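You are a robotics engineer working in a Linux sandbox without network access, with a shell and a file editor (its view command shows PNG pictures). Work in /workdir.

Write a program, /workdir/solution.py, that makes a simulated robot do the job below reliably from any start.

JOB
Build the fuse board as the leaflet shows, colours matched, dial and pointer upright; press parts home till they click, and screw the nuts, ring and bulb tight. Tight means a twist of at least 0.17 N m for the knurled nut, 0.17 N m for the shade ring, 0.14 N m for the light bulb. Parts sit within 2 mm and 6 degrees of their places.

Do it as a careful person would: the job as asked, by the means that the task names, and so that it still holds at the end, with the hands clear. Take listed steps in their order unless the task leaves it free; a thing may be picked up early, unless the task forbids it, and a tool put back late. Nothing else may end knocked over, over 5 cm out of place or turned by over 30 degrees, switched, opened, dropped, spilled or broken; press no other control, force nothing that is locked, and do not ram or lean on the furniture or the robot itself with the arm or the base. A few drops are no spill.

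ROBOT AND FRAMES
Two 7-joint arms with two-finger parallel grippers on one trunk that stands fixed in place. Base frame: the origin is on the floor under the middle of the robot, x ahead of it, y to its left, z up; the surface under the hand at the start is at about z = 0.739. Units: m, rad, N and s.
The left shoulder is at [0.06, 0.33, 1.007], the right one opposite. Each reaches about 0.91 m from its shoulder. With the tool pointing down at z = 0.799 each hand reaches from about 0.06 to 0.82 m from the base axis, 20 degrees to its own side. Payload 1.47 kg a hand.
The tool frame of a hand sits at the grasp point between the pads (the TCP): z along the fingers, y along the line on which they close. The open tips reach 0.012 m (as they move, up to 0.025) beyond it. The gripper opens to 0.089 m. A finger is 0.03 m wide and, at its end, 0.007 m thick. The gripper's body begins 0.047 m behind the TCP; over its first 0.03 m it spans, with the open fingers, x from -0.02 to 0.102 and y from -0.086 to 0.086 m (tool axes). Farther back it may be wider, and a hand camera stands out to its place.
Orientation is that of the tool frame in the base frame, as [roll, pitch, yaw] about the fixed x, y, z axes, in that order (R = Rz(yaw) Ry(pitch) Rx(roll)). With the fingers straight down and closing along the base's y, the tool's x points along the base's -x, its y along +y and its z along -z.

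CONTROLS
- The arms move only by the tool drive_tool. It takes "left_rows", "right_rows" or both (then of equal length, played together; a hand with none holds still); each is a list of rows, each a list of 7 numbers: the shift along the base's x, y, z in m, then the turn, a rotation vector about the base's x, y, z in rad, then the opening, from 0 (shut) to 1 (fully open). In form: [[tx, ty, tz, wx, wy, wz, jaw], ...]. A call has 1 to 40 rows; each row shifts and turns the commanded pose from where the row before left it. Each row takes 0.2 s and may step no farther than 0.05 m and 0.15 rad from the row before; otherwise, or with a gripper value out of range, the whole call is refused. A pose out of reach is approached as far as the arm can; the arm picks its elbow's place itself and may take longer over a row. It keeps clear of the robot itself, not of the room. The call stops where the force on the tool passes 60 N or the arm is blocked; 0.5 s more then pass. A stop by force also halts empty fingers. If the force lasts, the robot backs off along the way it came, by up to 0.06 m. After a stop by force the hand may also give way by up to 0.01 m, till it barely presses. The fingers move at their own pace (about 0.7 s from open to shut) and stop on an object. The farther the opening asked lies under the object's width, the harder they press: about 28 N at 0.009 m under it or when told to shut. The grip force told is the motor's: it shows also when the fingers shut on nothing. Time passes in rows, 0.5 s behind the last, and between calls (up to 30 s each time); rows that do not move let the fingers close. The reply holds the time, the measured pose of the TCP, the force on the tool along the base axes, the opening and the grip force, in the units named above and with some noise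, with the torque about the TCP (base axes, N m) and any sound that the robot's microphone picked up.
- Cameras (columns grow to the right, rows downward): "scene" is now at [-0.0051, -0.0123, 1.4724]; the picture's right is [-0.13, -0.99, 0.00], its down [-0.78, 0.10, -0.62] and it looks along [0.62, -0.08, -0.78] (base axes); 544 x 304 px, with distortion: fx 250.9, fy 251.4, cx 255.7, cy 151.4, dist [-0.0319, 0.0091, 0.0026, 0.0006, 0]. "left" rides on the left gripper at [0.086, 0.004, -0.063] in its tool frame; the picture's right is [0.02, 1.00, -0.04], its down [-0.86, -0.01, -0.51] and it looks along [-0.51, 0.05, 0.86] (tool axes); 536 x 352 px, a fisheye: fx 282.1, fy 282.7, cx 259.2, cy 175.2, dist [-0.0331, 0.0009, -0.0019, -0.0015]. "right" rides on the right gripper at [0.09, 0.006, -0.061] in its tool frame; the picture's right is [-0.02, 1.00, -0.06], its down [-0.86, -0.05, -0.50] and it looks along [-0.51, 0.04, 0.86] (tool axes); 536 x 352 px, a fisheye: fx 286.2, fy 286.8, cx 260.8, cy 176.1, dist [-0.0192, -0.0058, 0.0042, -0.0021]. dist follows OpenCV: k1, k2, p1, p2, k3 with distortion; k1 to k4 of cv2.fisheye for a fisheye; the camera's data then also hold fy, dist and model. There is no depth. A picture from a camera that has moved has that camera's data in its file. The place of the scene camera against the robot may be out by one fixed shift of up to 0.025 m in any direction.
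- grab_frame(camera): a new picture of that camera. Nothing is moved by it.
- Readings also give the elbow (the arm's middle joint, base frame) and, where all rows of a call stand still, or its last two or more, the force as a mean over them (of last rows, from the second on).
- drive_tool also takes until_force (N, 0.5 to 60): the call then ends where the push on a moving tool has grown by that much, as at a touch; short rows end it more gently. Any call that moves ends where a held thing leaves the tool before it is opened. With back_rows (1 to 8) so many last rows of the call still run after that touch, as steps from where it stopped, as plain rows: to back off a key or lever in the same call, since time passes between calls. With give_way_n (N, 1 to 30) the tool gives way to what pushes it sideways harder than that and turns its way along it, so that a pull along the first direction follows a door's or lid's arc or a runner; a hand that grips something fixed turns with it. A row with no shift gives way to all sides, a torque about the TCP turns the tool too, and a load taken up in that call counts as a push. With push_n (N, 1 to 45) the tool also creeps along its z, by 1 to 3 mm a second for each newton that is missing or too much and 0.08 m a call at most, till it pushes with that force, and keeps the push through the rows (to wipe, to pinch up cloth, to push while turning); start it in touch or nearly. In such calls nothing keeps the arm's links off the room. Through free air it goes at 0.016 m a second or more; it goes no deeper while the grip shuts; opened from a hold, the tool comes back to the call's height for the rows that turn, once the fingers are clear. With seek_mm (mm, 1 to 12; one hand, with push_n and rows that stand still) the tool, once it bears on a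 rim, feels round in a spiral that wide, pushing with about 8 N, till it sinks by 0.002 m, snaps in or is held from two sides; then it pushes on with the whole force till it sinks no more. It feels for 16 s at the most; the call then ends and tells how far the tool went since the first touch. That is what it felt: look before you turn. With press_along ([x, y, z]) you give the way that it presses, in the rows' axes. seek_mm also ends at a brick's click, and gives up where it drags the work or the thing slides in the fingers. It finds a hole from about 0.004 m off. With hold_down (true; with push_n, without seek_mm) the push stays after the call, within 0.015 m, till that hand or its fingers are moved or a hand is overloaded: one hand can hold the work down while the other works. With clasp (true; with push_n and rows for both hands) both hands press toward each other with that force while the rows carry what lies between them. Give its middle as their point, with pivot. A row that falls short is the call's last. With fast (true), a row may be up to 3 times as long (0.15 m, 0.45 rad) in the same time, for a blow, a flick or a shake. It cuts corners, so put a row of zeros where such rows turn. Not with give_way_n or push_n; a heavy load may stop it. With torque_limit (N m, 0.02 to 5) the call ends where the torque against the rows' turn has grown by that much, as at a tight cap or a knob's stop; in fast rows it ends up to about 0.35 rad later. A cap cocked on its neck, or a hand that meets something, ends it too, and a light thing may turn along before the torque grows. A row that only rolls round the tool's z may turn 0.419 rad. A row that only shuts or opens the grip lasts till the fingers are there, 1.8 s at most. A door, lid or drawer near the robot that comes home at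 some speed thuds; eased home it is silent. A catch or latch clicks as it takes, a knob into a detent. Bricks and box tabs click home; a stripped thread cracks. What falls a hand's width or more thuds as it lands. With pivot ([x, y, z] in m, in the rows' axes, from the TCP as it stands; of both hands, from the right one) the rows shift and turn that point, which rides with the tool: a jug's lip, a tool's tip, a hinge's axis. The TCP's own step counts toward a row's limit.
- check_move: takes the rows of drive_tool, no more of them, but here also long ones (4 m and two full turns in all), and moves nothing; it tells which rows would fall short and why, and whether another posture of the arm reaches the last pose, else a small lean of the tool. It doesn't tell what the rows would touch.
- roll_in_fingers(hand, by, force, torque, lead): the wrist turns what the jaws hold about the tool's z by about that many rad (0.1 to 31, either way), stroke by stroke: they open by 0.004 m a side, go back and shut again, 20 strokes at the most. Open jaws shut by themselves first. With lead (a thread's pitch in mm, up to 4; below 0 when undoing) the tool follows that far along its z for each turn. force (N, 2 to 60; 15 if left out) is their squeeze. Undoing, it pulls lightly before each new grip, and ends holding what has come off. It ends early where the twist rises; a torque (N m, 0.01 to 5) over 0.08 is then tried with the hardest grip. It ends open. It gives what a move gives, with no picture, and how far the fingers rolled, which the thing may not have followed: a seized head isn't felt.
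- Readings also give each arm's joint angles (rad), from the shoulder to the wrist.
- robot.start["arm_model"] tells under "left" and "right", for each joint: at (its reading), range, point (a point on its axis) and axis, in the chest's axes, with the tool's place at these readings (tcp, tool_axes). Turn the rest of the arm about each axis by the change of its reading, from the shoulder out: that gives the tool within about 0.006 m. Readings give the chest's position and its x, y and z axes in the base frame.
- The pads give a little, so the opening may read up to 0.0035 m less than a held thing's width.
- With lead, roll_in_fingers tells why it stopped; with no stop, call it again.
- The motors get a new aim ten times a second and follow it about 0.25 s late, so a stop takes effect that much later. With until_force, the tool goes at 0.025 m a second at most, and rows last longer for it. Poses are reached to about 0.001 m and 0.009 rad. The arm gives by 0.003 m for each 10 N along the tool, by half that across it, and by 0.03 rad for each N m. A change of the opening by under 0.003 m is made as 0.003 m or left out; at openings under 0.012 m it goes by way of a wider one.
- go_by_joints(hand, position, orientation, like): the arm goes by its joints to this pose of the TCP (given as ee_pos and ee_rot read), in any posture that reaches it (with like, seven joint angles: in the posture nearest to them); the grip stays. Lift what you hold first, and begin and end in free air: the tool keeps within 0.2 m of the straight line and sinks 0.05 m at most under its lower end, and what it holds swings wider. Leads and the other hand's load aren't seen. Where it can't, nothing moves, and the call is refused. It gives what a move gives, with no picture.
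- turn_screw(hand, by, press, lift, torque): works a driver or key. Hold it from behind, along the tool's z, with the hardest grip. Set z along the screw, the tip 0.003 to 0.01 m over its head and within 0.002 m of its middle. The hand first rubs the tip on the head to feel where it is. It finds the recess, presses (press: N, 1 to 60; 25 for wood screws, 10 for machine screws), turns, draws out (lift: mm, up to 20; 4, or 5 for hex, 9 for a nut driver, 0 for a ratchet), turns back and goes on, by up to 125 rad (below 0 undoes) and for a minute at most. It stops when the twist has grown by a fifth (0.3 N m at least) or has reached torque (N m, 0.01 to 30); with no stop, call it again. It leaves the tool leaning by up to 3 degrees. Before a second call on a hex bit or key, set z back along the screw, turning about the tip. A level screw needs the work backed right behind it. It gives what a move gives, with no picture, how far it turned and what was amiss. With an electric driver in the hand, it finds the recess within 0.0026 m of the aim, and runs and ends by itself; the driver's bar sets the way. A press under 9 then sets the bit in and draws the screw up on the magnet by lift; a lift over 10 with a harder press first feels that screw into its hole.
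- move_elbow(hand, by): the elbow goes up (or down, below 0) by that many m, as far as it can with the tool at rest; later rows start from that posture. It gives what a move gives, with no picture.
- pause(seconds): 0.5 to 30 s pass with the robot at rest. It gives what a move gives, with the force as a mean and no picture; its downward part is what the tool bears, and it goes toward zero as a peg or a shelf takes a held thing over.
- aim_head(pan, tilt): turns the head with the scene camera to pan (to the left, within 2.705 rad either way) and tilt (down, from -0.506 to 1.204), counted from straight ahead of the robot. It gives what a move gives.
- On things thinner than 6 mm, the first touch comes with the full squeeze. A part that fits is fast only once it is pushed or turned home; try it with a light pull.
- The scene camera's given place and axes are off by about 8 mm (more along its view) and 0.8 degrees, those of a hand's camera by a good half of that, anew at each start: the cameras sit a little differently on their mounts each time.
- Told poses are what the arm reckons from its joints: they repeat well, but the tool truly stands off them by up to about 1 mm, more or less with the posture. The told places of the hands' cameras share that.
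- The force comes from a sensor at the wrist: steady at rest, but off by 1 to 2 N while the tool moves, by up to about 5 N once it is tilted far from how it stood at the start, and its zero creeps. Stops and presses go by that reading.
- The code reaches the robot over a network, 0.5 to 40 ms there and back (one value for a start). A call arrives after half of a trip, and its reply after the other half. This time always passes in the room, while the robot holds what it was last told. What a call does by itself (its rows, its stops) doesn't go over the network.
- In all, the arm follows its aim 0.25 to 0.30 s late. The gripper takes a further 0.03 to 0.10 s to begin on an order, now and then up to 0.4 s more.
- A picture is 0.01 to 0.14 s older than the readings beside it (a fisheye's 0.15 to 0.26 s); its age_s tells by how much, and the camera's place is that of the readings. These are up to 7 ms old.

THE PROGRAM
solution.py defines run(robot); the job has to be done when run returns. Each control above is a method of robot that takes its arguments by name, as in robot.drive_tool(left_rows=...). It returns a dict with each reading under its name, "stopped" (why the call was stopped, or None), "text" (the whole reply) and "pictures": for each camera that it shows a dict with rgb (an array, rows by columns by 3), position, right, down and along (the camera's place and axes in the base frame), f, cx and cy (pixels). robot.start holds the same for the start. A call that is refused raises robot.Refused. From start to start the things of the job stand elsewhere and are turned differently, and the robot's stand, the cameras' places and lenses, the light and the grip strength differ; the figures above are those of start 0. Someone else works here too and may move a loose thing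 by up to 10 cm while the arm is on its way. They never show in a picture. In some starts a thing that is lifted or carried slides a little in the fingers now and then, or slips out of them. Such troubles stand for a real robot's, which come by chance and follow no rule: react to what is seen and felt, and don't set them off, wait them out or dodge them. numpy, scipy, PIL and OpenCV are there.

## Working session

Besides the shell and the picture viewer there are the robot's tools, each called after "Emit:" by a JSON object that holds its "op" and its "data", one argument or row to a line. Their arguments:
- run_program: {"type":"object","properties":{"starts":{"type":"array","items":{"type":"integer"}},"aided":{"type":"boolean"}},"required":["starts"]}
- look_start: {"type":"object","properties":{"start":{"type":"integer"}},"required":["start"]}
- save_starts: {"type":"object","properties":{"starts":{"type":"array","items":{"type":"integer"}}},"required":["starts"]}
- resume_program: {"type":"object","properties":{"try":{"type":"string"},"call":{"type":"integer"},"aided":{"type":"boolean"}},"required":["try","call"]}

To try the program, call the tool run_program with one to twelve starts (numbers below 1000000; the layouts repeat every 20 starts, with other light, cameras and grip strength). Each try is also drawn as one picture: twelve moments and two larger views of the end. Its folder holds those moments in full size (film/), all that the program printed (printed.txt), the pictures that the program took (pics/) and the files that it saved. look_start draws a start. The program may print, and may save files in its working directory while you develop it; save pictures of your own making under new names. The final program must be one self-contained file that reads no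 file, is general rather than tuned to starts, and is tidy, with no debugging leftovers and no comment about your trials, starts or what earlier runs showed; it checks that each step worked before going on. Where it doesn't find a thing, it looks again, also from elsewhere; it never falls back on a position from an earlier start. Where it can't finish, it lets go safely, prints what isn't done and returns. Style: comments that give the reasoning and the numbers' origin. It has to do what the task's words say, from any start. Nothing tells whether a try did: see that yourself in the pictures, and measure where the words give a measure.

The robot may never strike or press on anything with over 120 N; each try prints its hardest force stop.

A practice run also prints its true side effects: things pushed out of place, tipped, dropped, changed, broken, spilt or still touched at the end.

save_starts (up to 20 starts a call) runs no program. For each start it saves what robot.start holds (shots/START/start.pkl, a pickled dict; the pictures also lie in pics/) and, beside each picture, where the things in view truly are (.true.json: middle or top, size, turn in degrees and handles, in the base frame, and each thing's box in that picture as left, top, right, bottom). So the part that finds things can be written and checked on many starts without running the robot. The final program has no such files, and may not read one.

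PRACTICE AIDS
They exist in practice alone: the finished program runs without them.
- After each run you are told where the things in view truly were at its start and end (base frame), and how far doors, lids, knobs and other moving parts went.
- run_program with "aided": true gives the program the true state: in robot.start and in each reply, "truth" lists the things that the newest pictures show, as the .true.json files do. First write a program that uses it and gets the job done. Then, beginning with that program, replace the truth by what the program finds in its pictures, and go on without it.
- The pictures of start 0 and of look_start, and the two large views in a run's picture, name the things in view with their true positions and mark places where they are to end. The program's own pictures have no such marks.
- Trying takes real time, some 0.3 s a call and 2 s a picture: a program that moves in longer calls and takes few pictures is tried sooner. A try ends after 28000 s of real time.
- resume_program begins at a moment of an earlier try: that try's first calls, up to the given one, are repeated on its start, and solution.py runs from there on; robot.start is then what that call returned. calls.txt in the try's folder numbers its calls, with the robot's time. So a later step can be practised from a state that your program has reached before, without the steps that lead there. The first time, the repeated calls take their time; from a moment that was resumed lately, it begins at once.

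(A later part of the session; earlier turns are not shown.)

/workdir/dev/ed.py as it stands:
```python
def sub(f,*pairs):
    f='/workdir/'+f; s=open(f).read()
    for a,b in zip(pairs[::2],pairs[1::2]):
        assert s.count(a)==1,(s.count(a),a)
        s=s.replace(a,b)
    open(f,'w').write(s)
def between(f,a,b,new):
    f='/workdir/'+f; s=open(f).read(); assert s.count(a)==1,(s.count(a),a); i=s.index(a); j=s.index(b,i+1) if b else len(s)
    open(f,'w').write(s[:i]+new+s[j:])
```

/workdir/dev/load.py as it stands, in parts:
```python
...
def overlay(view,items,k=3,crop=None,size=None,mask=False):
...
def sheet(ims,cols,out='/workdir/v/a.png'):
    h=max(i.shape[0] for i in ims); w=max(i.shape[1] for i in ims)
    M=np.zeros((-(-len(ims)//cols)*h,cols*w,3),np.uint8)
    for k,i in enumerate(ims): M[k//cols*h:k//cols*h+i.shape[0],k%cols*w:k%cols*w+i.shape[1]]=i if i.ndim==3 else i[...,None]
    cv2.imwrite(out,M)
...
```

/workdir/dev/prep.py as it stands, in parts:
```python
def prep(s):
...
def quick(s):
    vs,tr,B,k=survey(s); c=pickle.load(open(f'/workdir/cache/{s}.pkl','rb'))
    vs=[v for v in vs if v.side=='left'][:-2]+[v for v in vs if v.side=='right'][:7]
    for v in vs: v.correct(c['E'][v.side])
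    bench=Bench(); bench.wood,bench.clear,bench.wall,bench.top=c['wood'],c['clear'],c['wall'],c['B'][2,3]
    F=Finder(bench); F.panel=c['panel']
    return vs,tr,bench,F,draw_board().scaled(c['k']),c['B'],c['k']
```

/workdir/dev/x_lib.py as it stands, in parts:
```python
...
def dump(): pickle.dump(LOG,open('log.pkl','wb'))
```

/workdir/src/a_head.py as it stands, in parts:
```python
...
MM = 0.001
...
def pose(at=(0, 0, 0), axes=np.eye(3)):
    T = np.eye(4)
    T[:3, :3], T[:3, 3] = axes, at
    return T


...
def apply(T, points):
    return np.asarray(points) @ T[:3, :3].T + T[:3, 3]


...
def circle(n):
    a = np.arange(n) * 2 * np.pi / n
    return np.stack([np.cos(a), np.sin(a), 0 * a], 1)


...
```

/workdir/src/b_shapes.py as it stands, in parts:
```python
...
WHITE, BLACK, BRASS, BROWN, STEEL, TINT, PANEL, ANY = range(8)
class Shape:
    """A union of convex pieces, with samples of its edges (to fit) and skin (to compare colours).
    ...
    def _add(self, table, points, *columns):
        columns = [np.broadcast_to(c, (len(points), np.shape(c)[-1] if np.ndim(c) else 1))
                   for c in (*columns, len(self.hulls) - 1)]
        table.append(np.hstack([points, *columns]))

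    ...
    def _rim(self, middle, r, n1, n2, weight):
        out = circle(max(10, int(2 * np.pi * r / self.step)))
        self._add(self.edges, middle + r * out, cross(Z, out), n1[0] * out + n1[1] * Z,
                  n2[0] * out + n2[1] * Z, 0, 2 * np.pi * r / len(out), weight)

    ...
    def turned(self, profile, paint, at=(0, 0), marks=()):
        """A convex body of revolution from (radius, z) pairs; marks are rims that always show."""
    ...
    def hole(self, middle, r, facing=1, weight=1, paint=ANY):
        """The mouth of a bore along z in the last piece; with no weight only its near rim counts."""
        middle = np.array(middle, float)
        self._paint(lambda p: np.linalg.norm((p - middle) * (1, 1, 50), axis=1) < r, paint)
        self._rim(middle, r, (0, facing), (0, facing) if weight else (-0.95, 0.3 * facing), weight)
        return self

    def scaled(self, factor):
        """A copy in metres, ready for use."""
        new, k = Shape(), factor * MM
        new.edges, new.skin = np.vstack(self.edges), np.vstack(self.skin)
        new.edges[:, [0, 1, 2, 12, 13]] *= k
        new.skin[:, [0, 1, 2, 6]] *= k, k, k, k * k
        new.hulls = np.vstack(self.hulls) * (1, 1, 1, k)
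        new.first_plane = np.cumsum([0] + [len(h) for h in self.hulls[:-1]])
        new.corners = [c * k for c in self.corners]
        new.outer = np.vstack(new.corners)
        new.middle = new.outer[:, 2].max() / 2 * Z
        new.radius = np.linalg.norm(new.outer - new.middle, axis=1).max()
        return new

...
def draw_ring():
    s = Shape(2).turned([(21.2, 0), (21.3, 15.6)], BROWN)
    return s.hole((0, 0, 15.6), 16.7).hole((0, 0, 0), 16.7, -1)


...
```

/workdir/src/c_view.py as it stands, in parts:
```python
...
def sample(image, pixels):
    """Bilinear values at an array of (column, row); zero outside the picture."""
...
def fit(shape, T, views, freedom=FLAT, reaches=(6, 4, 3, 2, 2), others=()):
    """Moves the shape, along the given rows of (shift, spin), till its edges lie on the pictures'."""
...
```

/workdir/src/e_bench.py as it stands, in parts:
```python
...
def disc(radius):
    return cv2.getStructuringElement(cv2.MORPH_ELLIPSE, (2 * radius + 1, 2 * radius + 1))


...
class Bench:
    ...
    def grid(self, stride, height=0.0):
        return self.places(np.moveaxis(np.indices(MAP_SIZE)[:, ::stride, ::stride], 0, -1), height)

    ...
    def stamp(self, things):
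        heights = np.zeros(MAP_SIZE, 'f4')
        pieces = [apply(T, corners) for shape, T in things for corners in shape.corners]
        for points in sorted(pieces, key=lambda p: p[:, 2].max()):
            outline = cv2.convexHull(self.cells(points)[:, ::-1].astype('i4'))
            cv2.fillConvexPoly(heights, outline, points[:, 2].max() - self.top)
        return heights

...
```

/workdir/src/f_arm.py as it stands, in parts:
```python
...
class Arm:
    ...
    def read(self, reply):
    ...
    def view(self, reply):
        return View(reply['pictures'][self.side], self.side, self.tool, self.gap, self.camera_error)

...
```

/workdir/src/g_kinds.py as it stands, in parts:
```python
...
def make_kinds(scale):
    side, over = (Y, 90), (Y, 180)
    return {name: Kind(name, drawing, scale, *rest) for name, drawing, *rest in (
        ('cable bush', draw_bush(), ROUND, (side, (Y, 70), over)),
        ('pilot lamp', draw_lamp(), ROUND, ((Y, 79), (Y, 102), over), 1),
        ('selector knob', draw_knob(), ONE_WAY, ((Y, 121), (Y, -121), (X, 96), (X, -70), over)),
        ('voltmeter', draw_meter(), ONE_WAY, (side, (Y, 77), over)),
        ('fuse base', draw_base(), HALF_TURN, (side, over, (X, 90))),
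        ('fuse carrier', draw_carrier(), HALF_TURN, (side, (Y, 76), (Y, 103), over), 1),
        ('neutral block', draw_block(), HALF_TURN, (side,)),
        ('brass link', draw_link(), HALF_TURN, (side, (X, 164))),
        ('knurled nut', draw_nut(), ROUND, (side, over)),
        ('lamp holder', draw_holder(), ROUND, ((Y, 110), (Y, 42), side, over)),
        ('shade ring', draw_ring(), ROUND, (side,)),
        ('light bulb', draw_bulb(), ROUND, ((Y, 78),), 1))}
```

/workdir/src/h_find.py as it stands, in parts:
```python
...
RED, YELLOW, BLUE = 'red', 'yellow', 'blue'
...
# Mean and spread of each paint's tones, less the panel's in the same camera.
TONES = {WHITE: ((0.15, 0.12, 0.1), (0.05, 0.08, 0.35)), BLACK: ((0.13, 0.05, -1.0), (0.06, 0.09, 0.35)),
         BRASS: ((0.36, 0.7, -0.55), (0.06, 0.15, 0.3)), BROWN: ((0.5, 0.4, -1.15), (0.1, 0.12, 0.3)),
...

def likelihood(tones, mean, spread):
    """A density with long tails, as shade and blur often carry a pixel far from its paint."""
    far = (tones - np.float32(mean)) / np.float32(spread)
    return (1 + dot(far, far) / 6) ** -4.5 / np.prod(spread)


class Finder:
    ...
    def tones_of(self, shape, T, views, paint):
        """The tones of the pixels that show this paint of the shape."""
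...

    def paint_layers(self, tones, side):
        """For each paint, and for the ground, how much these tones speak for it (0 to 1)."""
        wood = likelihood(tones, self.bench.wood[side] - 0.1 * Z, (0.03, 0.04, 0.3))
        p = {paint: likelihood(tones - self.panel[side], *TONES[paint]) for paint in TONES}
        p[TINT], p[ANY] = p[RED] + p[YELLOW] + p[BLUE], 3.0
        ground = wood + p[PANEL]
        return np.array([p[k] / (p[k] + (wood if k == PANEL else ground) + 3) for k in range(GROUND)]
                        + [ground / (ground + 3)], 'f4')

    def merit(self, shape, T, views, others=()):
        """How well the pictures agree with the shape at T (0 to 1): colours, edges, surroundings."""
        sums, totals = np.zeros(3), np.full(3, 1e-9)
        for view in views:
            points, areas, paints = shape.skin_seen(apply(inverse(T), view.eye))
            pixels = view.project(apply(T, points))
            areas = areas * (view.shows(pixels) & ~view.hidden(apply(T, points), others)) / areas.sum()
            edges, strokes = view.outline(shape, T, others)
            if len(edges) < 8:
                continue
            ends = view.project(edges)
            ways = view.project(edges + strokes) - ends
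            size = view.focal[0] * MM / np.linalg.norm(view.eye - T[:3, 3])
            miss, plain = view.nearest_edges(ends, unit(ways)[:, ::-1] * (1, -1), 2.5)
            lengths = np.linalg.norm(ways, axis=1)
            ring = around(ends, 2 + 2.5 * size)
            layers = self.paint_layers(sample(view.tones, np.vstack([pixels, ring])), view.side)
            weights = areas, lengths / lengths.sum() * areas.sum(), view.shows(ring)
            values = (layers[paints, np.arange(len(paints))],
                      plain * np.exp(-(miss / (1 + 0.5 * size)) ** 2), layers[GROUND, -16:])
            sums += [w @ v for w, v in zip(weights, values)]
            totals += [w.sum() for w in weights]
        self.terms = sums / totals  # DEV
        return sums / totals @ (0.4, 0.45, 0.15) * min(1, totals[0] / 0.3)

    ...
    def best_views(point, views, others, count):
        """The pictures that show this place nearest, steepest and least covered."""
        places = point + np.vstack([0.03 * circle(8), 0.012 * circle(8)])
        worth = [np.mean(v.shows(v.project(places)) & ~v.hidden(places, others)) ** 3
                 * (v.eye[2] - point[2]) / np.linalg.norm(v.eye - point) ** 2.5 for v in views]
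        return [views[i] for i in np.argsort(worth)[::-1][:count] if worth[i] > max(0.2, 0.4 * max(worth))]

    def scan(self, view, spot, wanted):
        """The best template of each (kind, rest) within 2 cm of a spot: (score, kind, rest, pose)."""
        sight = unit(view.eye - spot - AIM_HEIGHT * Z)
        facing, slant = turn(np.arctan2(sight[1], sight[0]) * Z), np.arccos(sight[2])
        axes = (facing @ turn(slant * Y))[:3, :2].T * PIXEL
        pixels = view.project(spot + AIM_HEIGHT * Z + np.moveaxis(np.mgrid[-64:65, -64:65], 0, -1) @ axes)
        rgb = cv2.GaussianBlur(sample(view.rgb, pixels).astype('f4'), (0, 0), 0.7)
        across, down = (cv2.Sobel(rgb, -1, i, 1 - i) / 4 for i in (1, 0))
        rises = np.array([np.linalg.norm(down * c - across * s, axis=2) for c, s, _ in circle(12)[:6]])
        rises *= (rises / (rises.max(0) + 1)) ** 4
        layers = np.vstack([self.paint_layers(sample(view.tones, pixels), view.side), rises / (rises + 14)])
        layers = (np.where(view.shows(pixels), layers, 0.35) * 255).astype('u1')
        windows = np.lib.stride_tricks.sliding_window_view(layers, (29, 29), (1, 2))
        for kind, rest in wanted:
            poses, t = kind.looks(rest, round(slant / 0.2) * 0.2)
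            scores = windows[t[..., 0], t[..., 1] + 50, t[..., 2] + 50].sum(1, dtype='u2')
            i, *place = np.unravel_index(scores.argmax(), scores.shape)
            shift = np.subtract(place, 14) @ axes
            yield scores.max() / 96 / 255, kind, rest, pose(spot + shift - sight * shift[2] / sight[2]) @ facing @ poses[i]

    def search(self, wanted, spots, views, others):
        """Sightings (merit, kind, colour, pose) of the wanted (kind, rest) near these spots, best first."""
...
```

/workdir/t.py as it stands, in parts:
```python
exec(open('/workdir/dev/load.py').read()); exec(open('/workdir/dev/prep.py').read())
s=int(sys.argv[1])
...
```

```bash
cd /workdir && cat > dev/inv.py <<'E'
exec(open('/workdir/dev/load.py').read()); exec(open('/workdir/dev/prep.py').read())
COUNT={'cable bush':2,'pilot lamp':3,'fuse base':3,'fuse carrier':3,'knurled nut':2}
def foot(shape,T): return cv2.convexHull(apply(T,shape.outer)[:,:2].astype('f4')/MM)
def overlap(a,b): return cv2.intersectConvexConvex(a,b)[0]/min(cv2.contourArea(a),cv2.contourArea(b))
for s in map(int,sys.argv[1:]):
    vs,tr,bench,F,board,B,k=quick(s)
    t0=time.time()
    kinds=make_kinds(k)
    free=(bench.stamp([(board,B)])==0)
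    wood=(bench.clear==0)&free
    odd=cv2.morphologyEx(((bench.clear>0)&free).astype('u1'),cv2.MORPH_OPEN,disc(1))
    good=(cv2.dilate(odd,np.ones((21,21)))>0)&(cv2.blur(wood.astype('f4'),(41,41))>0.05)
    spots=bench.grid(16)[good[::16,::16]]
    S=F.search([(kd,kd.lies) for kd in kinds.values()],spots,vs,[(board,B)])
    ch=[];feet=[foot(board,B)];left={n:COUNT.get(n,1) for n in kinds}; nxt={}
    for x in S:
        f=foot(x[1].shape,x[3])
        if all(overlap(f,g)<.15 for g in feet):
            if left[x[1].name]: left[x[1].name]-=1; ch.append(x); feet.append(f)
            else: nxt.setdefault(x[1].name,x)
    ch.sort(key=lambda x:(list(kinds).index(x[1].name),x[2] or ''))
    ims=[];out=[]
    for x in ch:
        m,kd,c,T=x[:4]; p=apply(T,kd.shape.middle); v=F.best_views(p,vs,[(board,B)],1)[0]
        im=overlay(v,[],crop=(p,kd.shape.radius*1.25),size=76); cv2.putText(im,'%d%s'%(m*100,(c or ' ')[0]),(1,9),0,.33,(0,255,0),1); ims.append(im)
        n=min(tr,key=lambda t:np.linalg.norm(p[:2]-t['centre'][:2])); d=np.linalg.norm(p[:2]-n['centre'][:2])
        bad=(d<.025 and (kd.name not in n['name'] or d>.004 or ('marked' in n['name'] and c and c not in n['name'])))
        mg=m-(nxt[kd.name][0] if kd.name in nxt else 0)
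        if bad or mg<.08: out.append('%s %.2f mg %.2f %s %s'%(kd.name,m,mg,(c,n['name'],round(d/MM)) if bad else '',(x[-1].round(2),nxt[kd.name][-1].round(2),nxt[kd.name][3][:2,3].round(2)) if mg<.08 else ''))
    print(s,'%.1fs'%(time.time()-t0),len(ch),*['\n    '+o for o in out])
    pickle.dump((ims+[0*ims[0]]*(20-len(ims)),[(x[0],x[1].name,x[2],x[3]) for x in ch]),open(f'/workdir/cache/inv{s}.pkl','wb'))
E
cat > dev/invall.sh <<'E'
cd /workdir; python3 dev/inv.py 0 1 2 3 4 5 6 7 8 9 > v/o1 & python3 dev/inv.py 10 11 12 13 14 15 16 17 18 19 > v/o2; wait; cat v/o1 v/o2
python3 -c "
exec(open('/workdir/dev/load.py').read())
sheet([i for s in range(20) for i in pickle.load(open(f'/workdir/cache/inv{s}.pkl','rb'))[0]],20)"
E
bash dev/invall.sh
```

```text
0 6.1s 20 
    fuse base 0.68 mg 0.04  (array([0.6 , 0.64, 0.98]), array([0.77, 0.55, 0.57]), array([ 0.8 , -0.74])) 
    fuse base 0.67 mg 0.03  (array([0.59, 0.63, 0.99]), array([0.77, 0.55, 0.57]), array([ 0.8 , -0.74])) 
    fuse carrier 0.85 mg 0.85 ('red', 'yellow-marked fuse carrier', 1)  
    shade ring 0.53 mg 0.01  (array([0.44, 0.45, 0.99]), array([0.67, 0.34, 0.63]), array([ 0.19, -0.54]))
1 6.8s 20 
    pilot lamp 0.56 mg 0.56 ('yellow', 'pilot lamp', 4)  
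    fuse carrier 0.83 mg 0.18 ('red', 'blue-marked fuse carrier', 1)  
    shade ring 0.43 mg 0.00  (array([0.59, 0.27, 0.44]), array([0.22, 0.41, 1.  ]), array([ 0.45, -0.2 ]))
2 7.7s 20 
    selector knob 0.59 mg 0.03 (None, 'selector knob', 4) (array([0.67, 0.4 , 1.  ]), array([0.91, 0.35, 0.26]), array([0.22, 0.14])) 
    fuse carrier 0.81 mg 0.16 ('red', 'blue-marked fuse carrier', 2)  
    neutral block 0.87 mg 0.07  (array([0.95, 0.76, 1.  ]), array([0.96, 0.76, 0.48]), array([ 0.95, -0.73])) 
    shade ring 0.46 mg 0.02  (array([0.36, 0.48, 0.7 ]), array([0.52, 0.29, 0.71]), array([ 0.81, -0.28]))
3 6.9s 20 
    fuse carrier 0.90 mg 0.17 ('red', 'yellow-marked fuse carrier', 1)  
    neutral block 0.80 mg 0.03  (array([0.89, 0.66, 0.97]), array([0.93, 0.65, 0.69]), array([ 0.82, -0.51]))
4 7.2s 20 
    pilot lamp 0.56 mg 0.01  (array([0.76, 0.48, 0.25]), array([0.69, 0.42, 0.54]), array([ 0.68, -0.64])) 
    fuse carrier 0.85 mg 0.15 ('red', 'blue-marked fuse carrier', 1)  
    fuse carrier 0.76 mg 0.06 ('red', 'yellow-marked fuse carrier', 1) (array([0.91, 0.54, 0.99]), array([0.95, 0.55, 0.49]), array([ 0.83, -0.7 ])) 
    neutral block 0.78 mg 0.05  (array([0.95, 0.81, 0.25]), array([0.93, 0.48, 0.97]), array([ 0.6 , -0.24]))
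5 7.5s 20 
    fuse carrier 0.88 mg 0.19 ('red', 'blue-marked fuse carrier', 1)  
    fuse carrier 0.86 mg 0.17 ('red', 'yellow-marked fuse carrier', 1) 
6 8.5s 20 
    fuse carrier 0.84 mg 0.18 ('red', 'blue-marked fuse carrier', 1)  
    brass link 0.65 mg 0.06 (None, 'brass link', 7) (array([0.8 , 0.41, 0.97]), array([0.68, 0.52, 0.6 ]), array([ 0.72, -0.88])) 
    shade ring 0.51 mg 0.06  (array([0.29, 0.53, 1.  ]), array([0.62, 0.28, 0.5 ]), array([ 0.81, -0.3 ]))
7 7.3s 20 
    fuse carrier 0.92 mg 0.23 ('red', 'blue-marked fuse carrier', 1) 
8 8.1s 20 
    fuse carrier 0.87 mg 0.16 ('red', 'yellow-marked fuse carrier', 0)  
    fuse carrier 0.85 mg 0.14 ('red', 'blue-marked fuse carrier', 1) 
9 7.6s 19 
    fuse carrier 0.88 mg 0.17 ('red', 'yellow-marked fuse carrier', 1)  
    fuse carrier 0.83 mg 0.13 ('red', 'blue-marked fuse carrier', 1)  
    neutral block 0.85 mg 0.06  (array([0.96, 0.69, 1.  ]), array([0.96, 0.71, 0.56]), array([ 0.81, -0.6 ]))
10 6.3s 20 
    fuse carrier 0.85 mg 0.20 ('red', 'yellow-marked fuse carrier', 1) 
11 7.2s 20 
    fuse carrier 0.85 mg 0.14 ('red', 'yellow-marked fuse carrier', 2) 
12 6.8s 20 
    pilot lamp 0.65 mg 0.08  (array([0.54, 0.63, 0.99]), array([0.76, 0.34, 0.71]), array([ 0.48, -0.56])) 
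    fuse carrier 0.88 mg 0.18 ('red', 'yellow-marked fuse carrier', 1)  
    fuse carrier 0.81 mg 0.11 ('red', 'blue-marked fuse carrier', 0) 
13 7.3s 20 
    fuse carrier 0.86 mg 0.16 ('red', 'blue-marked fuse carrier', 1)  
    knurled nut 0.70 mg 0.08  (array([0.84, 0.49, 1.  ]), array([0.78, 0.51, 0.57]), array([ 0.61, -0.79]))
14 7.5s 20 
    fuse carrier 0.82 mg 0.14 ('red', 'blue-marked fuse carrier', 1)  
    brass link 0.52 mg 0.02  (array([0.34, 0.52, 1.  ]), array([0.79, 0.31, 0.3 ]), array([ 1.05, -0.54])) 
    knurled nut 0.59 mg 0.05  (array([0.39, 0.64, 1.  ]), array([0.43, 0.54, 0.84]), array([ 0.74, -0.38])) 
    light bulb 0.80 mg 0.08  (array([0.94, 0.61, 1.  ]), array([0.96, 0.55, 0.56]), array([ 0.81, -0.72]))
15 7.5s 20 
    pilot lamp 0.69 mg 0.07  (array([0.73, 0.55, 0.99]), array([0.8 , 0.5 , 0.44]), array([ 0.56, -0.62])) 
    fuse carrier 0.86 mg 0.19 ('red', 'blue-marked fuse carrier', 1)  
    fuse carrier 0.85 mg 0.18 ('red', 'yellow-marked fuse carrier', 1)  
    neutral block 0.82 mg 0.06  (array([0.97, 0.62, 1.  ]), array([0.92, 0.81, 0.18]), array([ 0.61, -0.72]))
16 7.9s 20
17 6.5s 20 
    pilot lamp 0.58 mg 0.04  (array([0.36, 0.64, 0.98]), array([0.74, 0.34, 0.6 ]), array([ 0.64, -0.66])) 
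    fuse carrier 0.87 mg 0.20 ('red', 'blue-marked fuse carrier', 1)  
    fuse carrier 0.85 mg 0.18 ('red', 'yellow-marked fuse carrier', 1) 
18 7.0s 20 
    fuse carrier 0.84 mg 0.18 ('red', 'yellow-marked fuse carrier', 1)  
    neutral block 0.80 mg 0.08  (array([0.94, 0.6 , 1.  ]), array([0.97, 0.5 , 0.69]), array([ 0.83, -0.2 ]))
19 7.8s 20 
    fuse carrier 0.87 mg 0.20 ('red', 'blue-marked fuse carrier', 1)  
    fuse carrier 0.83 mg 0.16 ('red', 'yellow-marked fuse carrier', 1)  
    neutral block 0.84 mg 0.07  (array([0.93, 0.7 , 0.98]), array([0.98, 0.72, 0.37]), array([ 0.91, -0.59]))
```

View /workdir/v/a.png

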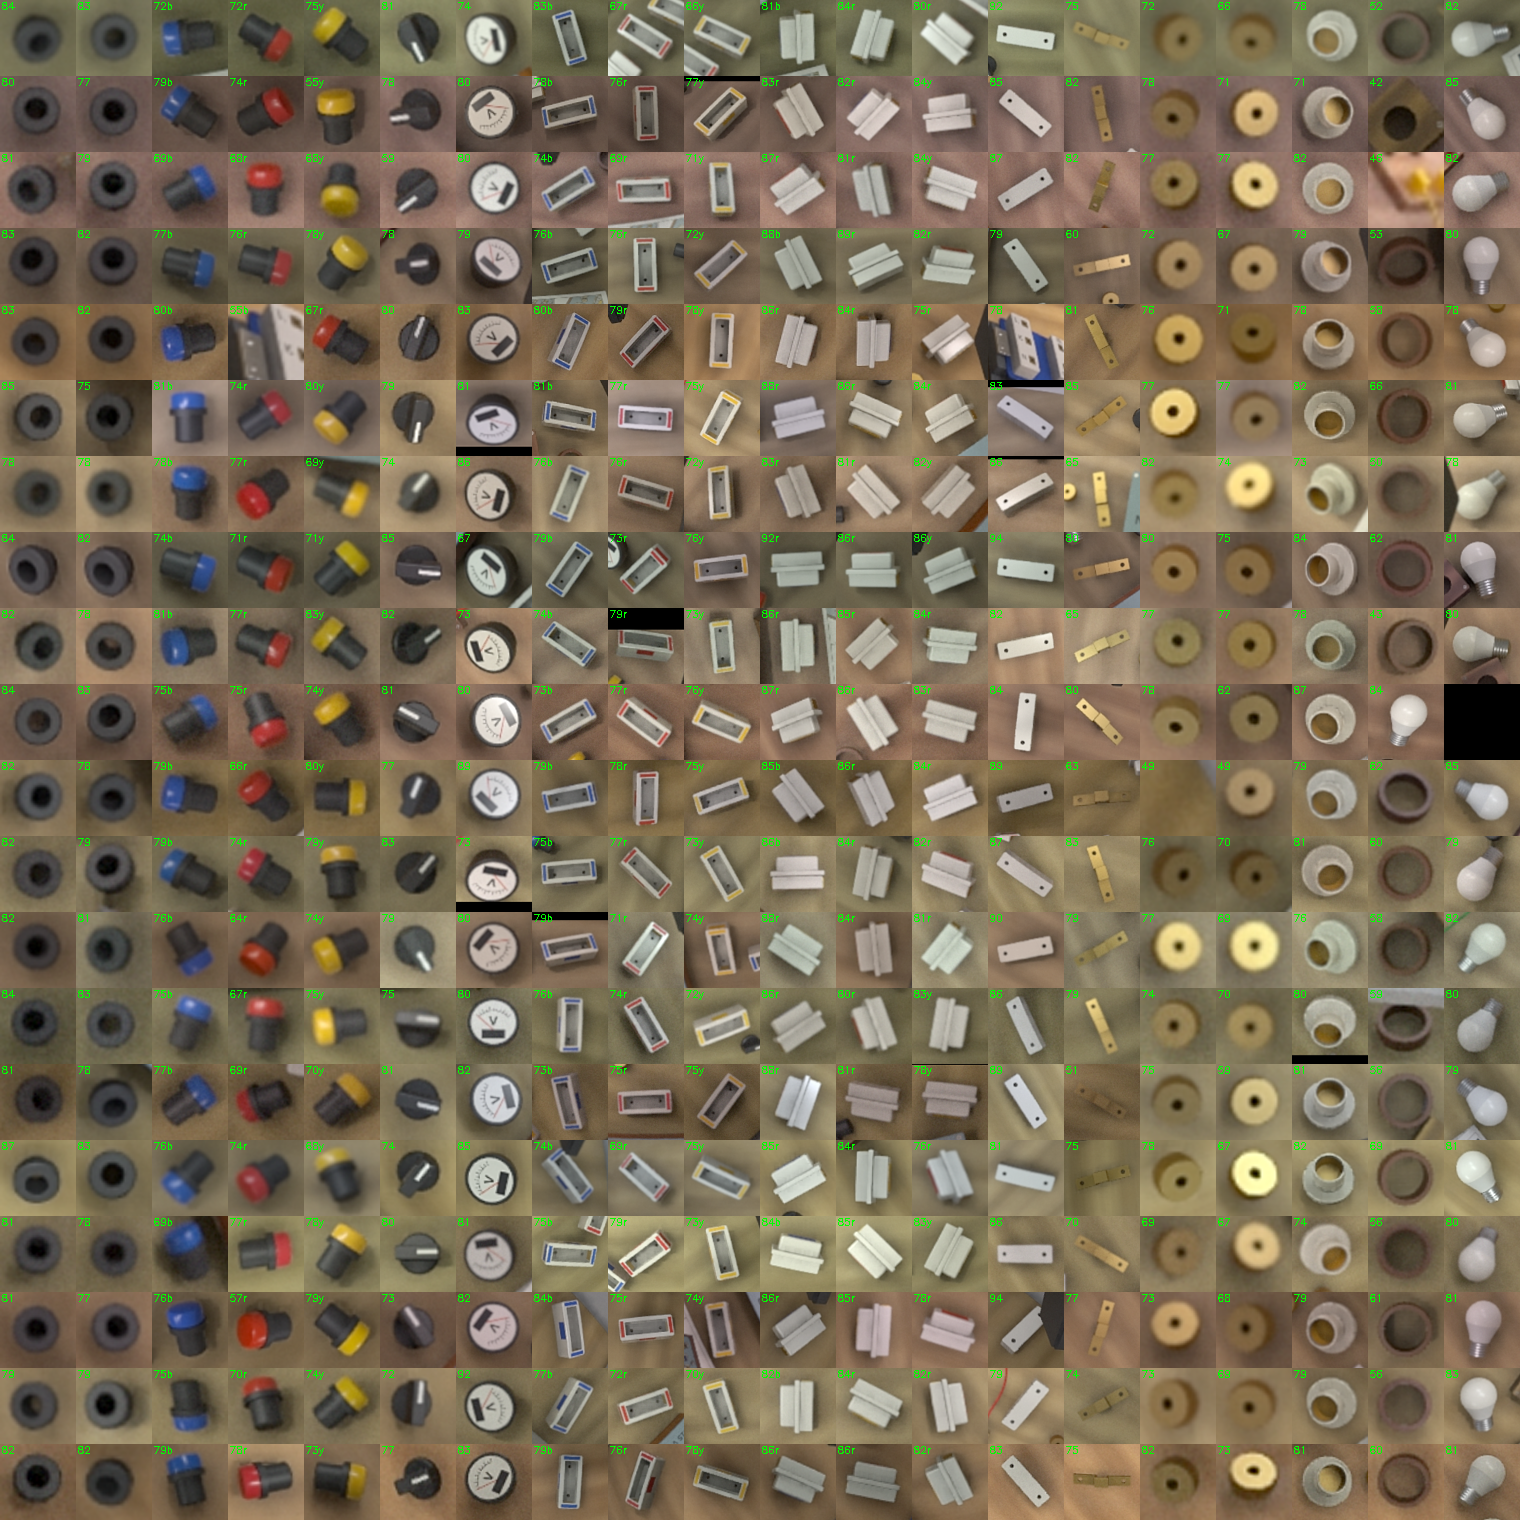

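```bash
cd /workdir && cat > t.py <<'E'
exec(open('/workdir/dev/load.py').read()); exec(open('/workdir/dev/prep.py').read())
from collections import defaultdict
D=defaultdict(list)
N='WHITE BLACK BRASS BROWN STEEL TINT PANEL ANY'.split()
for s in range(20):
    vs,tr,bench,F,board,B,k=quick(s); kinds=make_kinds(k)
    for sd in bench.wood: D['wood'].append((bench.wood[sd]-F.panel[sd])[None])
    D['PANEL'].append(F.tones_of(board,B,vs,PANEL)[::20])
    for m,n,c,T in pickle.load(open(f'/workdir/cache/inv{s}.pkl','rb'))[1]:
        if m<.5 or (s==4 and n in('pilot lamp','neutral block')): continue
        sh=kinds[n].shape; bv=F.best_views(apply(T,sh.middle),vs,[(board,B)],2)
        for p in set(sh.skin[:,7].astype(int)):
            if p==TINT and n=='fuse carrier': continue
            D[(c if p==TINT else N[p])+' '+n].append(F.tones_of(sh,T,bv,p))
for k in sorted(D):
    t=np.vstack(D[k])
    if len(t)>10:
        q=np.percentile(t,[16,50,84],axis=0); print('%-24s'%k,len(t),q[1].round(2),((q[2]-q[0])/2).round(2))
print(np.vstack(D['wood']).round(2).tolist())
E
python3 t.py
```

```text
ANY brass link           160 [ 0.35  0.55 -0.56] [0.04 0.11 0.25]
ANY cable bush           1125 [ 0.15  0.05 -1.65] [0.04 0.05 0.56]
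ANY fuse base            12434 [ 0.14  0.1  -0.3 ] [0.02 0.02 0.27]
ANY knurled nut          592 [ 0.39  0.74 -0.88] [0.07 0.16 0.54]
ANY lamp holder          2019 [ 0.39  0.67 -0.69] [0.11 0.37 0.47]
ANY neutral block        144 [ 0.16  0.12 -0.41] [0.03 0.03 0.3 ]
ANY shade ring           3720 [ 0.34  0.34 -0.88] [0.1  0.08 0.33]
BLACK cable bush         4019 [ 0.2   0.11 -0.84] [0.06 0.1  0.23]
BLACK pilot lamp         7366 [ 0.19  0.1  -1.08] [0.08 0.11 0.27]
BLACK selector knob      4506 [ 0.2   0.1  -1.03] [0.07 0.1  0.35]
BLACK voltmeter          5407 [ 0.24  0.19 -0.89] [0.08 0.13 0.48]
BRASS brass link         5953 [ 0.33  0.59 -0.28] [0.05 0.1  0.31]
BRASS fuse carrier       764 [ 0.26  0.29 -0.38] [0.08 0.16 0.36]
BRASS knurled nut        7157 [ 0.36  0.57 -0.46] [0.07 0.13 0.41]
BROWN shade ring         3222 [ 0.45  0.34 -0.79] [0.09 0.11 0.37]
PANEL                    16612 [0. 0. 0.] [0.02 0.01 0.09]
STEEL light bulb         1914 [ 0.21  0.14 -0.34] [0.08 0.12 0.28]
WHITE fuse base          22826 [ 0.18  0.13 -0.01] [0.05 0.07 0.39]
WHITE fuse carrier       32212 [0.15 0.1  0.24] [0.03 0.03 0.26]
WHITE lamp holder        8478 [0.19 0.19 0.08] [0.03 0.04 0.21]
WHITE light bulb         10542 [0.16 0.1  0.27] [0.03 0.03 0.23]
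WHITE neutral block      10637 [0.16 0.1  0.31] [0.03 0.04 0.33]
WHITE selector knob      185 [0.14 0.06 0.29] [0.02 0.02 0.21]
WHITE voltmeter          4961 [0.15 0.09 0.35] [0.02 0.02 0.19]
blue fuse base           1989 [ 0.06 -0.2  -0.39] [0.09 0.17 0.36]
blue pilot lamp          2066 [-0.14 -0.5  -0.67] [0.21 0.18 0.22]
red fuse base            1814 [ 0.59  0.15 -0.34] [0.24 0.09 0.48]
red pilot lamp           2020 [ 1.12  0.26 -0.84] [0.28 0.19 0.28]
wood                     40 [ 0.32  0.38 -0.17] [0.07 0.09 0.12]
yellow fuse base         2117 [ 0.3   0.55 -0.15] [0.06 0.24 0.39]
yellow pilot lamp        1824 [ 0.37  1.27 -0.47] [0.04 0.45 0.27]
[[0.1899999976158142, 0.4300000071525574, -0.28999999165534973], [0.20999999344348907, 0.38999998569488525, -0.2800000011920929], [0.3100000023841858, 0.15000000596046448, -0.3100000023841858], [0.3400000035762787, 0.14000000059604645, -0.3100000023841858], [0.44999998807907104, 0.17000000178813934, -0.10999999940395355], [0.4399999976158142, 0.20000000298023224, -0.14000000059604645], [0.25999999046325684, 0.3100000023841858, -0.23999999463558197], [0.2800000011920929, 0.3100000023841858, -0.2800000011920929], [0.36000001430511475, 0.4699999988079071, -0.09000000357627869], [0.4000000059604645, 0.5, -0.11999999731779099], [0.27000001072883606, 0.2800000011920929, -0.12999999523162842], [0.33000001311302185, 0.3700000047683716, -0.1599999964237213], [0.3400000035762787, 0.2800000011920929, -0.009999999776482582], [0.3400000035762787, 0.27000001072883606, -0.009999999776482582], [0.28999999165534973, 0.3100000023841858, -0.3199999928474426], [0.3199999928474426, 0.30000001192092896, -0.30000001192092896], [0.3199999928474426, 0.23000000417232513, -0.009999999776482582], [0.3799999952316284, 0.30000001192092896, 0.019999999552965164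], [0.4099999964237213, 0.27000001072883606, -0.30000001192092896], [0.4000000059604645, 0.25999999046325684, -0.3199999928474426], [0.3199999928474426, 0.5400000214576721, -0.20999999344348907], [0.3499999940395355, 0.47999998927116394, -0.18000000715255737], [0.20999999344348907, 0.33000001311302185, -0.07000000029802322], [0.23000000417232513, 0.4300000071525574, -0.12999999523162842], [0.2800000011920929, 0.3100000023841858, -0.18000000715255737], [0.28999999165534973, 0.27000001072883606, -0.18000000715255737], [0.20000000298023224, 0.4099999964237213, -0.3499999940395355], [0.25999999046325684, 0.4399999976158142, -0.3400000035762787], [0.25, 0.46000000834465027, -0.1599999964237213], [0.2800000011920929, 0.46000000834465027, -0.12999999523162842], [0.30000001192092896, 0.3700000047683716, -0.05999999865889549], [0.3100000023841858, 0.4699999988079071, -0.11999999731779099], [0.2199999988079071, 0.38999998569488525, -0.28999999165534973], [0.27000001072883606, 0.44999998807907104, -0.23000000417232513], [0.3199999928474426, 0.4300000071525574, -0.30000001192092896], [0.33000001311302185, 0.4099999964237213, -0.33000001311302185], [0.27000001072883606, 0.3799999952316284, -0.09000000357627869], [0.33000001311302185, 0.4300000071525574, -0.10000000149011612], [0.41999998688697815, 0.4000000059604645, -0.07000000029802322], [0.4699999988079071, 0.4300000071525574, -0.07999999821186066]]
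```

```bash
cd /workdir/dev && python3 - <<'E'
from ed import *
f='src/h_find.py'
between(f,'TONES = {','\n\ndef likelihood','''TONES = {WHITE: ((0.16, 0.11, 0.15), (0.04, 0.06, 0.32)), BLACK: ((0.18, 0.08, -1.0), (0.06, 0.09, 0.32)),
         BRASS: ((0.35, 0.6, -0.35), (0.06, 0.11, 0.38)), BROWN: ((0.47, 0.33, -0.85), (0.08, 0.1, 0.3)),
         STEEL: ((0.18, 0.1, -0.3), (0.06, 0.09, 0.3)), PANEL: ((0, 0, 0), (0.03, 0.03, 0.25)),
         RED: ((1.05, 0.22, -0.7), (0.35, 0.15, 0.35)), YELLOW: ((0.36, 1.1, -0.4), (0.06, 0.42, 0.33)),
         BLUE: ((-0.12, -0.45, -0.6), (0.2, 0.22, 0.3))}
''')
between(f,"        wood = likelihood(","        p = {paint","""        wood = self.bench.wood[side].copy()
        # The light falls unevenly, so the wood's brightness is taken from among these tones.
        alike = np.linalg.norm((tones - wood)[..., :2], axis=-1) < 0.06
        wood[2] = np.median(np.r_[tones[alike & outside][:, 2], wood[2]])
        wood = likelihood(tones, wood, (0.03, 0.04, 0.17))
""")
sub(f,"def paint_layers(self, tones, side):","def paint_layers(self, tones, side, outside=True):",
"""            layers = self.paint_layers(sample(view.tones, np.vstack([pixels, ring])), view.side)
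""","""            layers = self.paint_layers(sample(view.tones, np.vstack([pixels, ring])), view.side,
                                       np.arange(-len(pixels), 16) >= 0)
""",
"return sums / totals @ (0.4, 0.45, 0.15) * min(1, totals[0] / 0.3)",
"colours, edges, ground = sums / totals\n        return (0.45 * colours + 0.55 * edges) * (0.4 + 0.6 * ground) * min(1, totals[0] / 0.3)")
E
bash invall.sh | grep -v "marked fuse carrier"
```

```text
0 6.8s 20 
1 7.6s 20 
    pilot lamp 0.49 mg 0.01 ('yellow', 'pilot lamp', 4) (array([0.69, 0.38, 0.9 ]), array([0.76, 0.45, 0.69]), array([ 0.63, -0.62])) 
    shade ring 0.35 mg 0.06  (array([0.27, 0.41, 1.  ]), array([0.6 , 0.27, 0.46]), array([ 0.75, -0.36]))
2 8.4s 20 
    selector knob 0.55 mg 0.21 (None, 'selector knob', 4)  
    shade ring 0.45 mg 0.05  (array([0.53, 0.62, 0.63]), array([0.27, 0.51, 0.98]), array([0.64, 0.45]))
3 7.4s 20 
4 7.7s 20 
    neutral block 0.67 mg 0.19 (None, 'neutral block', 4) 
5 7.7s 20 
6 8.1s 20 
    brass link 0.61 mg 0.21 (None, 'brass link', 7) 
7 7.4s 20 
8 7.9s 20 
    shade ring 0.38 mg 0.06  (array([0.3 , 0.44, 1.  ]), array([0.05, 0.54, 1.  ]), array([ 0.82, -0.69]))
9 7.3s 20 
10 7.0s 20 
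    knurled nut 0.36 mg 0.05  (array([0.71, 0.1 , 0.93]), array([0.56, 0.17, 0.83]), array([0.71, 0.12]))
11 8.1s 20 
12 7.6s 20 
13 7.8s 20 
14 8.1s 20 
    brass link 0.49 mg 0.05  (array([0.46, 0.52, 1.  ]), array([0.46, 0.45, 0.94]), array([0.73, 0.01])) 
    knurled nut 0.60 mg 0.06  (array([0.55, 0.64, 1.  ]), array([0.4 , 0.69, 0.93]), array([ 0.74, -0.38]))
15 7.4s 20 
16 7.3s 20
17 6.8s 20 
18 7.2s 20 
19 7.5s 20 
```

```bash
cd /workdir && cat > t.py <<'E'
exec(open('/workdir/dev/load.py').read()); exec(open('/workdir/dev/prep.py').read())
ims=[]
for s,names in ((1,('pilot lamp','shade ring')),(2,('selector knob','shade ring')),(4,('neutral block',)),(6,('brass link',)),(8,('shade ring',)),(9,('shade ring',)),(10,('knurled nut',))):
    vs,tr,bench,F,board,B,k=quick(s); kinds=make_kinds(k)
    for m,n,c,T in pickle.load(open(f'/workdir/cache/inv{s}.pkl','rb'))[1]:
        if n in names and m<.68:
            sh=kinds[n].shape; p=apply(T,sh.middle); bv=F.best_views(p,vs,[(board,B)],3)
            print(s,n,round(m,2),p,[v.side for v in bv])
            if n=='shade ring': print(np.median(F.tones_of(sh,T,bv,BROWN),0), bench.wood['left']-F.panel['left'])
            r=[overlay(v,[(sh,T)],crop=(p,sh.radius*1.6),size=200) for v in bv]; ims+=r+[0*r[0]]*(3-len(r))
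sheet(ims,6)
E
python3 t.py
```

```text
1 pilot lamp 0.49 [0.763  0.2539 0.7499] ['left']
1 shade ring 0.35 [ 0.4548 -0.2041  0.7439] ['right', 'right', 'right']
[ 0.4096  0.1808 -0.8105] [ 0.3147  0.1488 -0.3094]
2 selector knob 0.55 [ 0.4759 -0.4284  0.7496] ['right', 'right']
2 shade ring 0.45 [ 0.7399 -0.8464  0.7464] ['right', 'right']
[ 0.5063  0.3236 -0.1923] [ 0.4522  0.1729 -0.1064]
4 neutral block 0.67 [ 0.6047 -0.2398  0.7577] ['right', 'right', 'right']
6 brass link 0.61 [ 0.6363 -0.1536  0.7495] ['right', 'right', 'right']
8 shade ring 0.38 [0.6439 0.0052 0.7386] ['right', 'left', 'right']
[ 0.3937  0.3165 -0.7269] [ 0.3172  0.2266 -0.0142]
9 shade ring 0.32 [0.4205 0.0243 0.7489] ['left', 'right', 'left']
[ 0.4203  0.2614 -0.7835] [ 0.4051  0.2694 -0.2997]
10 knurled nut 0.46 [ 0.7181 -0.151   0.7455] ['right', 'right', 'right']
10 knurled nut 0.36 [0.9619 0.5302 0.7455] ['left']
```

View /workdir/v/a.png

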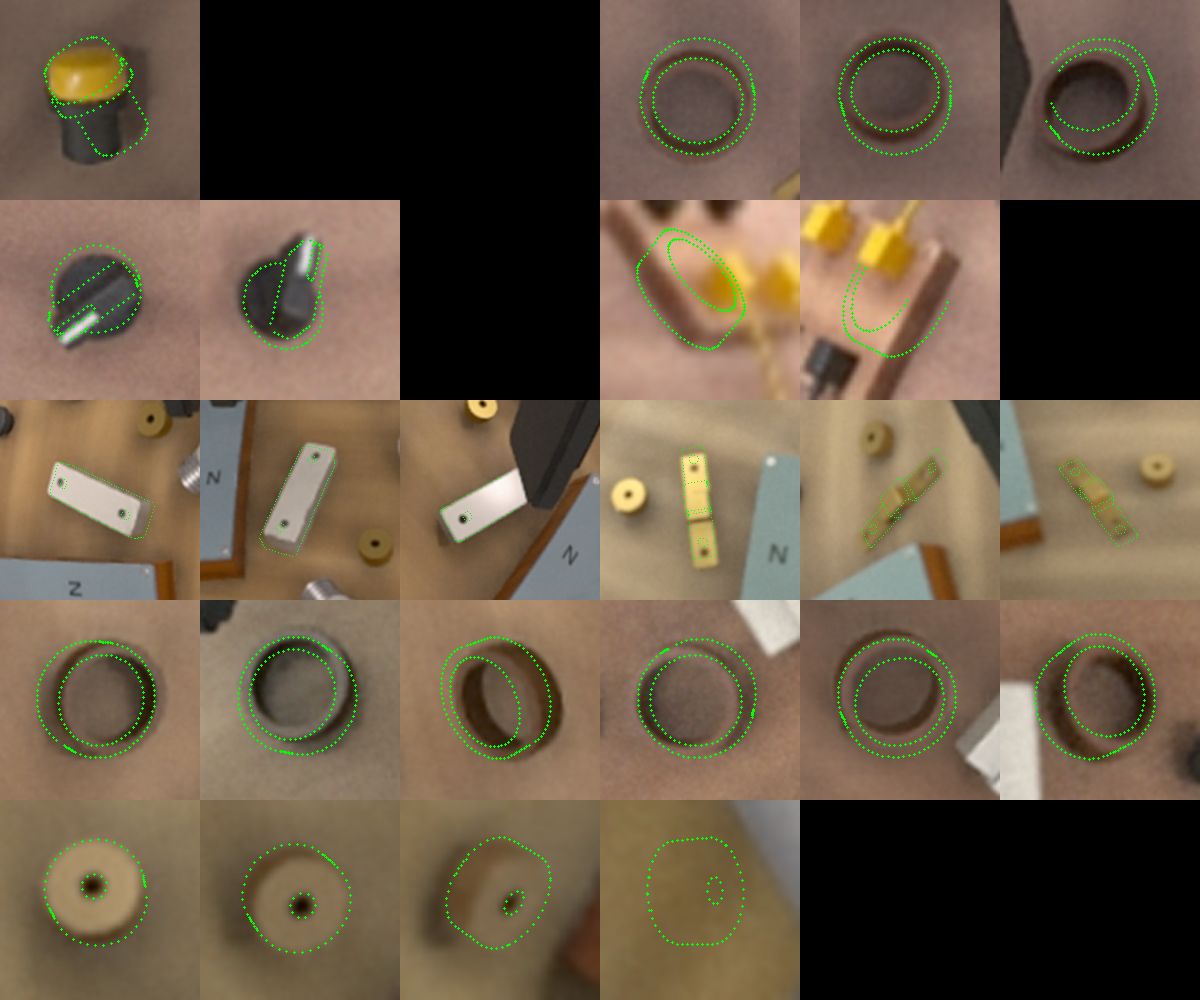

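```bash
cd /workdir/dev && python3 - <<'E'
from ed import *
f='src/h_find.py'
sub(f,"np.mgrid[-64:65, -64:65]","np.mgrid[-69:70, -69:70]","(29, 29)","(39, 39)","np.subtract(place, 14)","np.subtract(place, 19)","within 2 cm of","within 3 cm of")
sub('src/b_shapes.py','''    def scaled(self, factor):''','''    def bore(self, r, top, paint):
        """A wide hole right through the last piece: its far wall shows down to the ground."""
        self.hole((0, 0, top), r).hole((0, 0, 0), r, -1)._rim(0 * Z, r, (-1, -0.1), (-1, -0.1), 1)
        for z in np.array([0.2, 0.5, 0.8]) * top:
            self._add(self.skin, r * circle(24) + z * Z, -circle(24), np.pi * r * top / 36, paint)
        return self

    def scaled(self, factor):''','''    s = Shape(2).turned([(21.2, 0), (21.3, 15.6)], BROWN)
    return s.hole((0, 0, 15.6), 16.7).hole((0, 0, 0), 16.7, -1)''','''    return Shape(2).turned([(21.2, 0), (21.3, 15.6)], BROWN).bore(16.7, 15.6, BROWN)''')
E
bash invall.sh | grep -v "marked fuse carrier"
```

```text
0 7.3s 20 
1 8.5s 20 
2 9.2s 20 
    shade ring 0.36 mg 0.01  (array([0.37, 0.48, 0.72]), array([0.6 , 0.22, 0.81]), array([ 0.81, -0.28]))
3 8.5s 20 
4 8.6s 20 
5 8.7s 20 
6 9.3s 20 
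7 8.9s 20 
8 9.0s 20 
    fuse base 0.53 mg 0.10 ('red', 'red-marked fuse base', 7)  
9 8.4s 20 
10 7.6s 20 
11 9.1s 20 
12 8.3s 20 
13 9.1s 20 
14 9.2s 20 
    brass link 0.49 mg 0.05  (array([0.46, 0.52, 1.  ]), array([0.46, 0.45, 0.94]), array([0.73, 0.01])) 
    knurled nut 0.59 mg 0.06  (array([0.54, 0.63, 1.  ]), array([0.4 , 0.69, 0.93]), array([ 0.74, -0.38]))
15 8.5s 20 
16 8.6s 20
17 8.1s 20 
    neutral block 0.77 mg 0.15 (None, 'neutral block', 6) 
18 8.0s 20 
19 8.7s 20 
```

```bash
cd /workdir && cat > t.py <<'E'
exec(open('/workdir/dev/load.py').read()); exec(open('/workdir/dev/prep.py').read())
ims=[]
for s,names in ((2,('shade ring',)),(8,('fuse base',)),(17,('neutral block',)),(14,('brass link','knurled nut'))):
    vs,tr,bench,F,board,B,k=quick(s); kinds=make_kinds(k)
    L=pickle.load(open(f'/workdir/cache/inv{s}.pkl','rb'))[1]
    if s==2: L=[(0,'shade ring',0,fit(kinds['shade ring'].shape,pose((.64,.45,bench.top)),vs[:5]))]
    if s==14: L+=[(0,'knurled nut',0,pose((.74,-.38,bench.top))),(0,'brass link',0,pose((.73,.01,bench.top)))]
    for m,n,c,T in L:
        if n in names and (m<.6 or s==17):
            sh=kinds[n].shape; p=apply(T,sh.middle); bv=F.best_views(p,vs,[(board,B)],3)
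            print(s,n,round(F.merit(sh,T,bv),2),F.terms,p,[v.side for v in bv])
            r=[overlay(v,[(sh,T)],crop=(p,sh.radius*1.6),size=200) for v in bv]; ims+=r+[0*r[0]]*(3-len(r))
sheet(ims,6)
E
python3 t.py
```

```text
2 shade ring 0.41 [0.3078 0.4916 0.9851] [0.6398 0.4534 0.7464] ['left', 'left']
8 fuse base 0.53 [0.5683 0.5044 0.9762] [0.5442 0.656  0.745 ] ['left', 'left']
17 neutral block 0.77 [0.9556 0.7821 0.8316] [0.7096 0.4421 0.7516] ['left', 'left']
14 brass link 0.49 [0.455  0.5163 0.9985] [0.389  0.1432 0.7544] ['left', 'left', 'right']
14 knurled nut 0.59 [0.5424 0.6328 0.9958] [ 0.3607 -0.0339  0.7576] ['right', 'right', 'left']
14 knurled nut 0.27 [0.3645 0.2174 0.9342] [ 0.74   -0.38    0.7576] ['right']
14 brass link 0.3 [0.4485 0.22   0.901 ] [0.73   0.01   0.7544] ['left']
```

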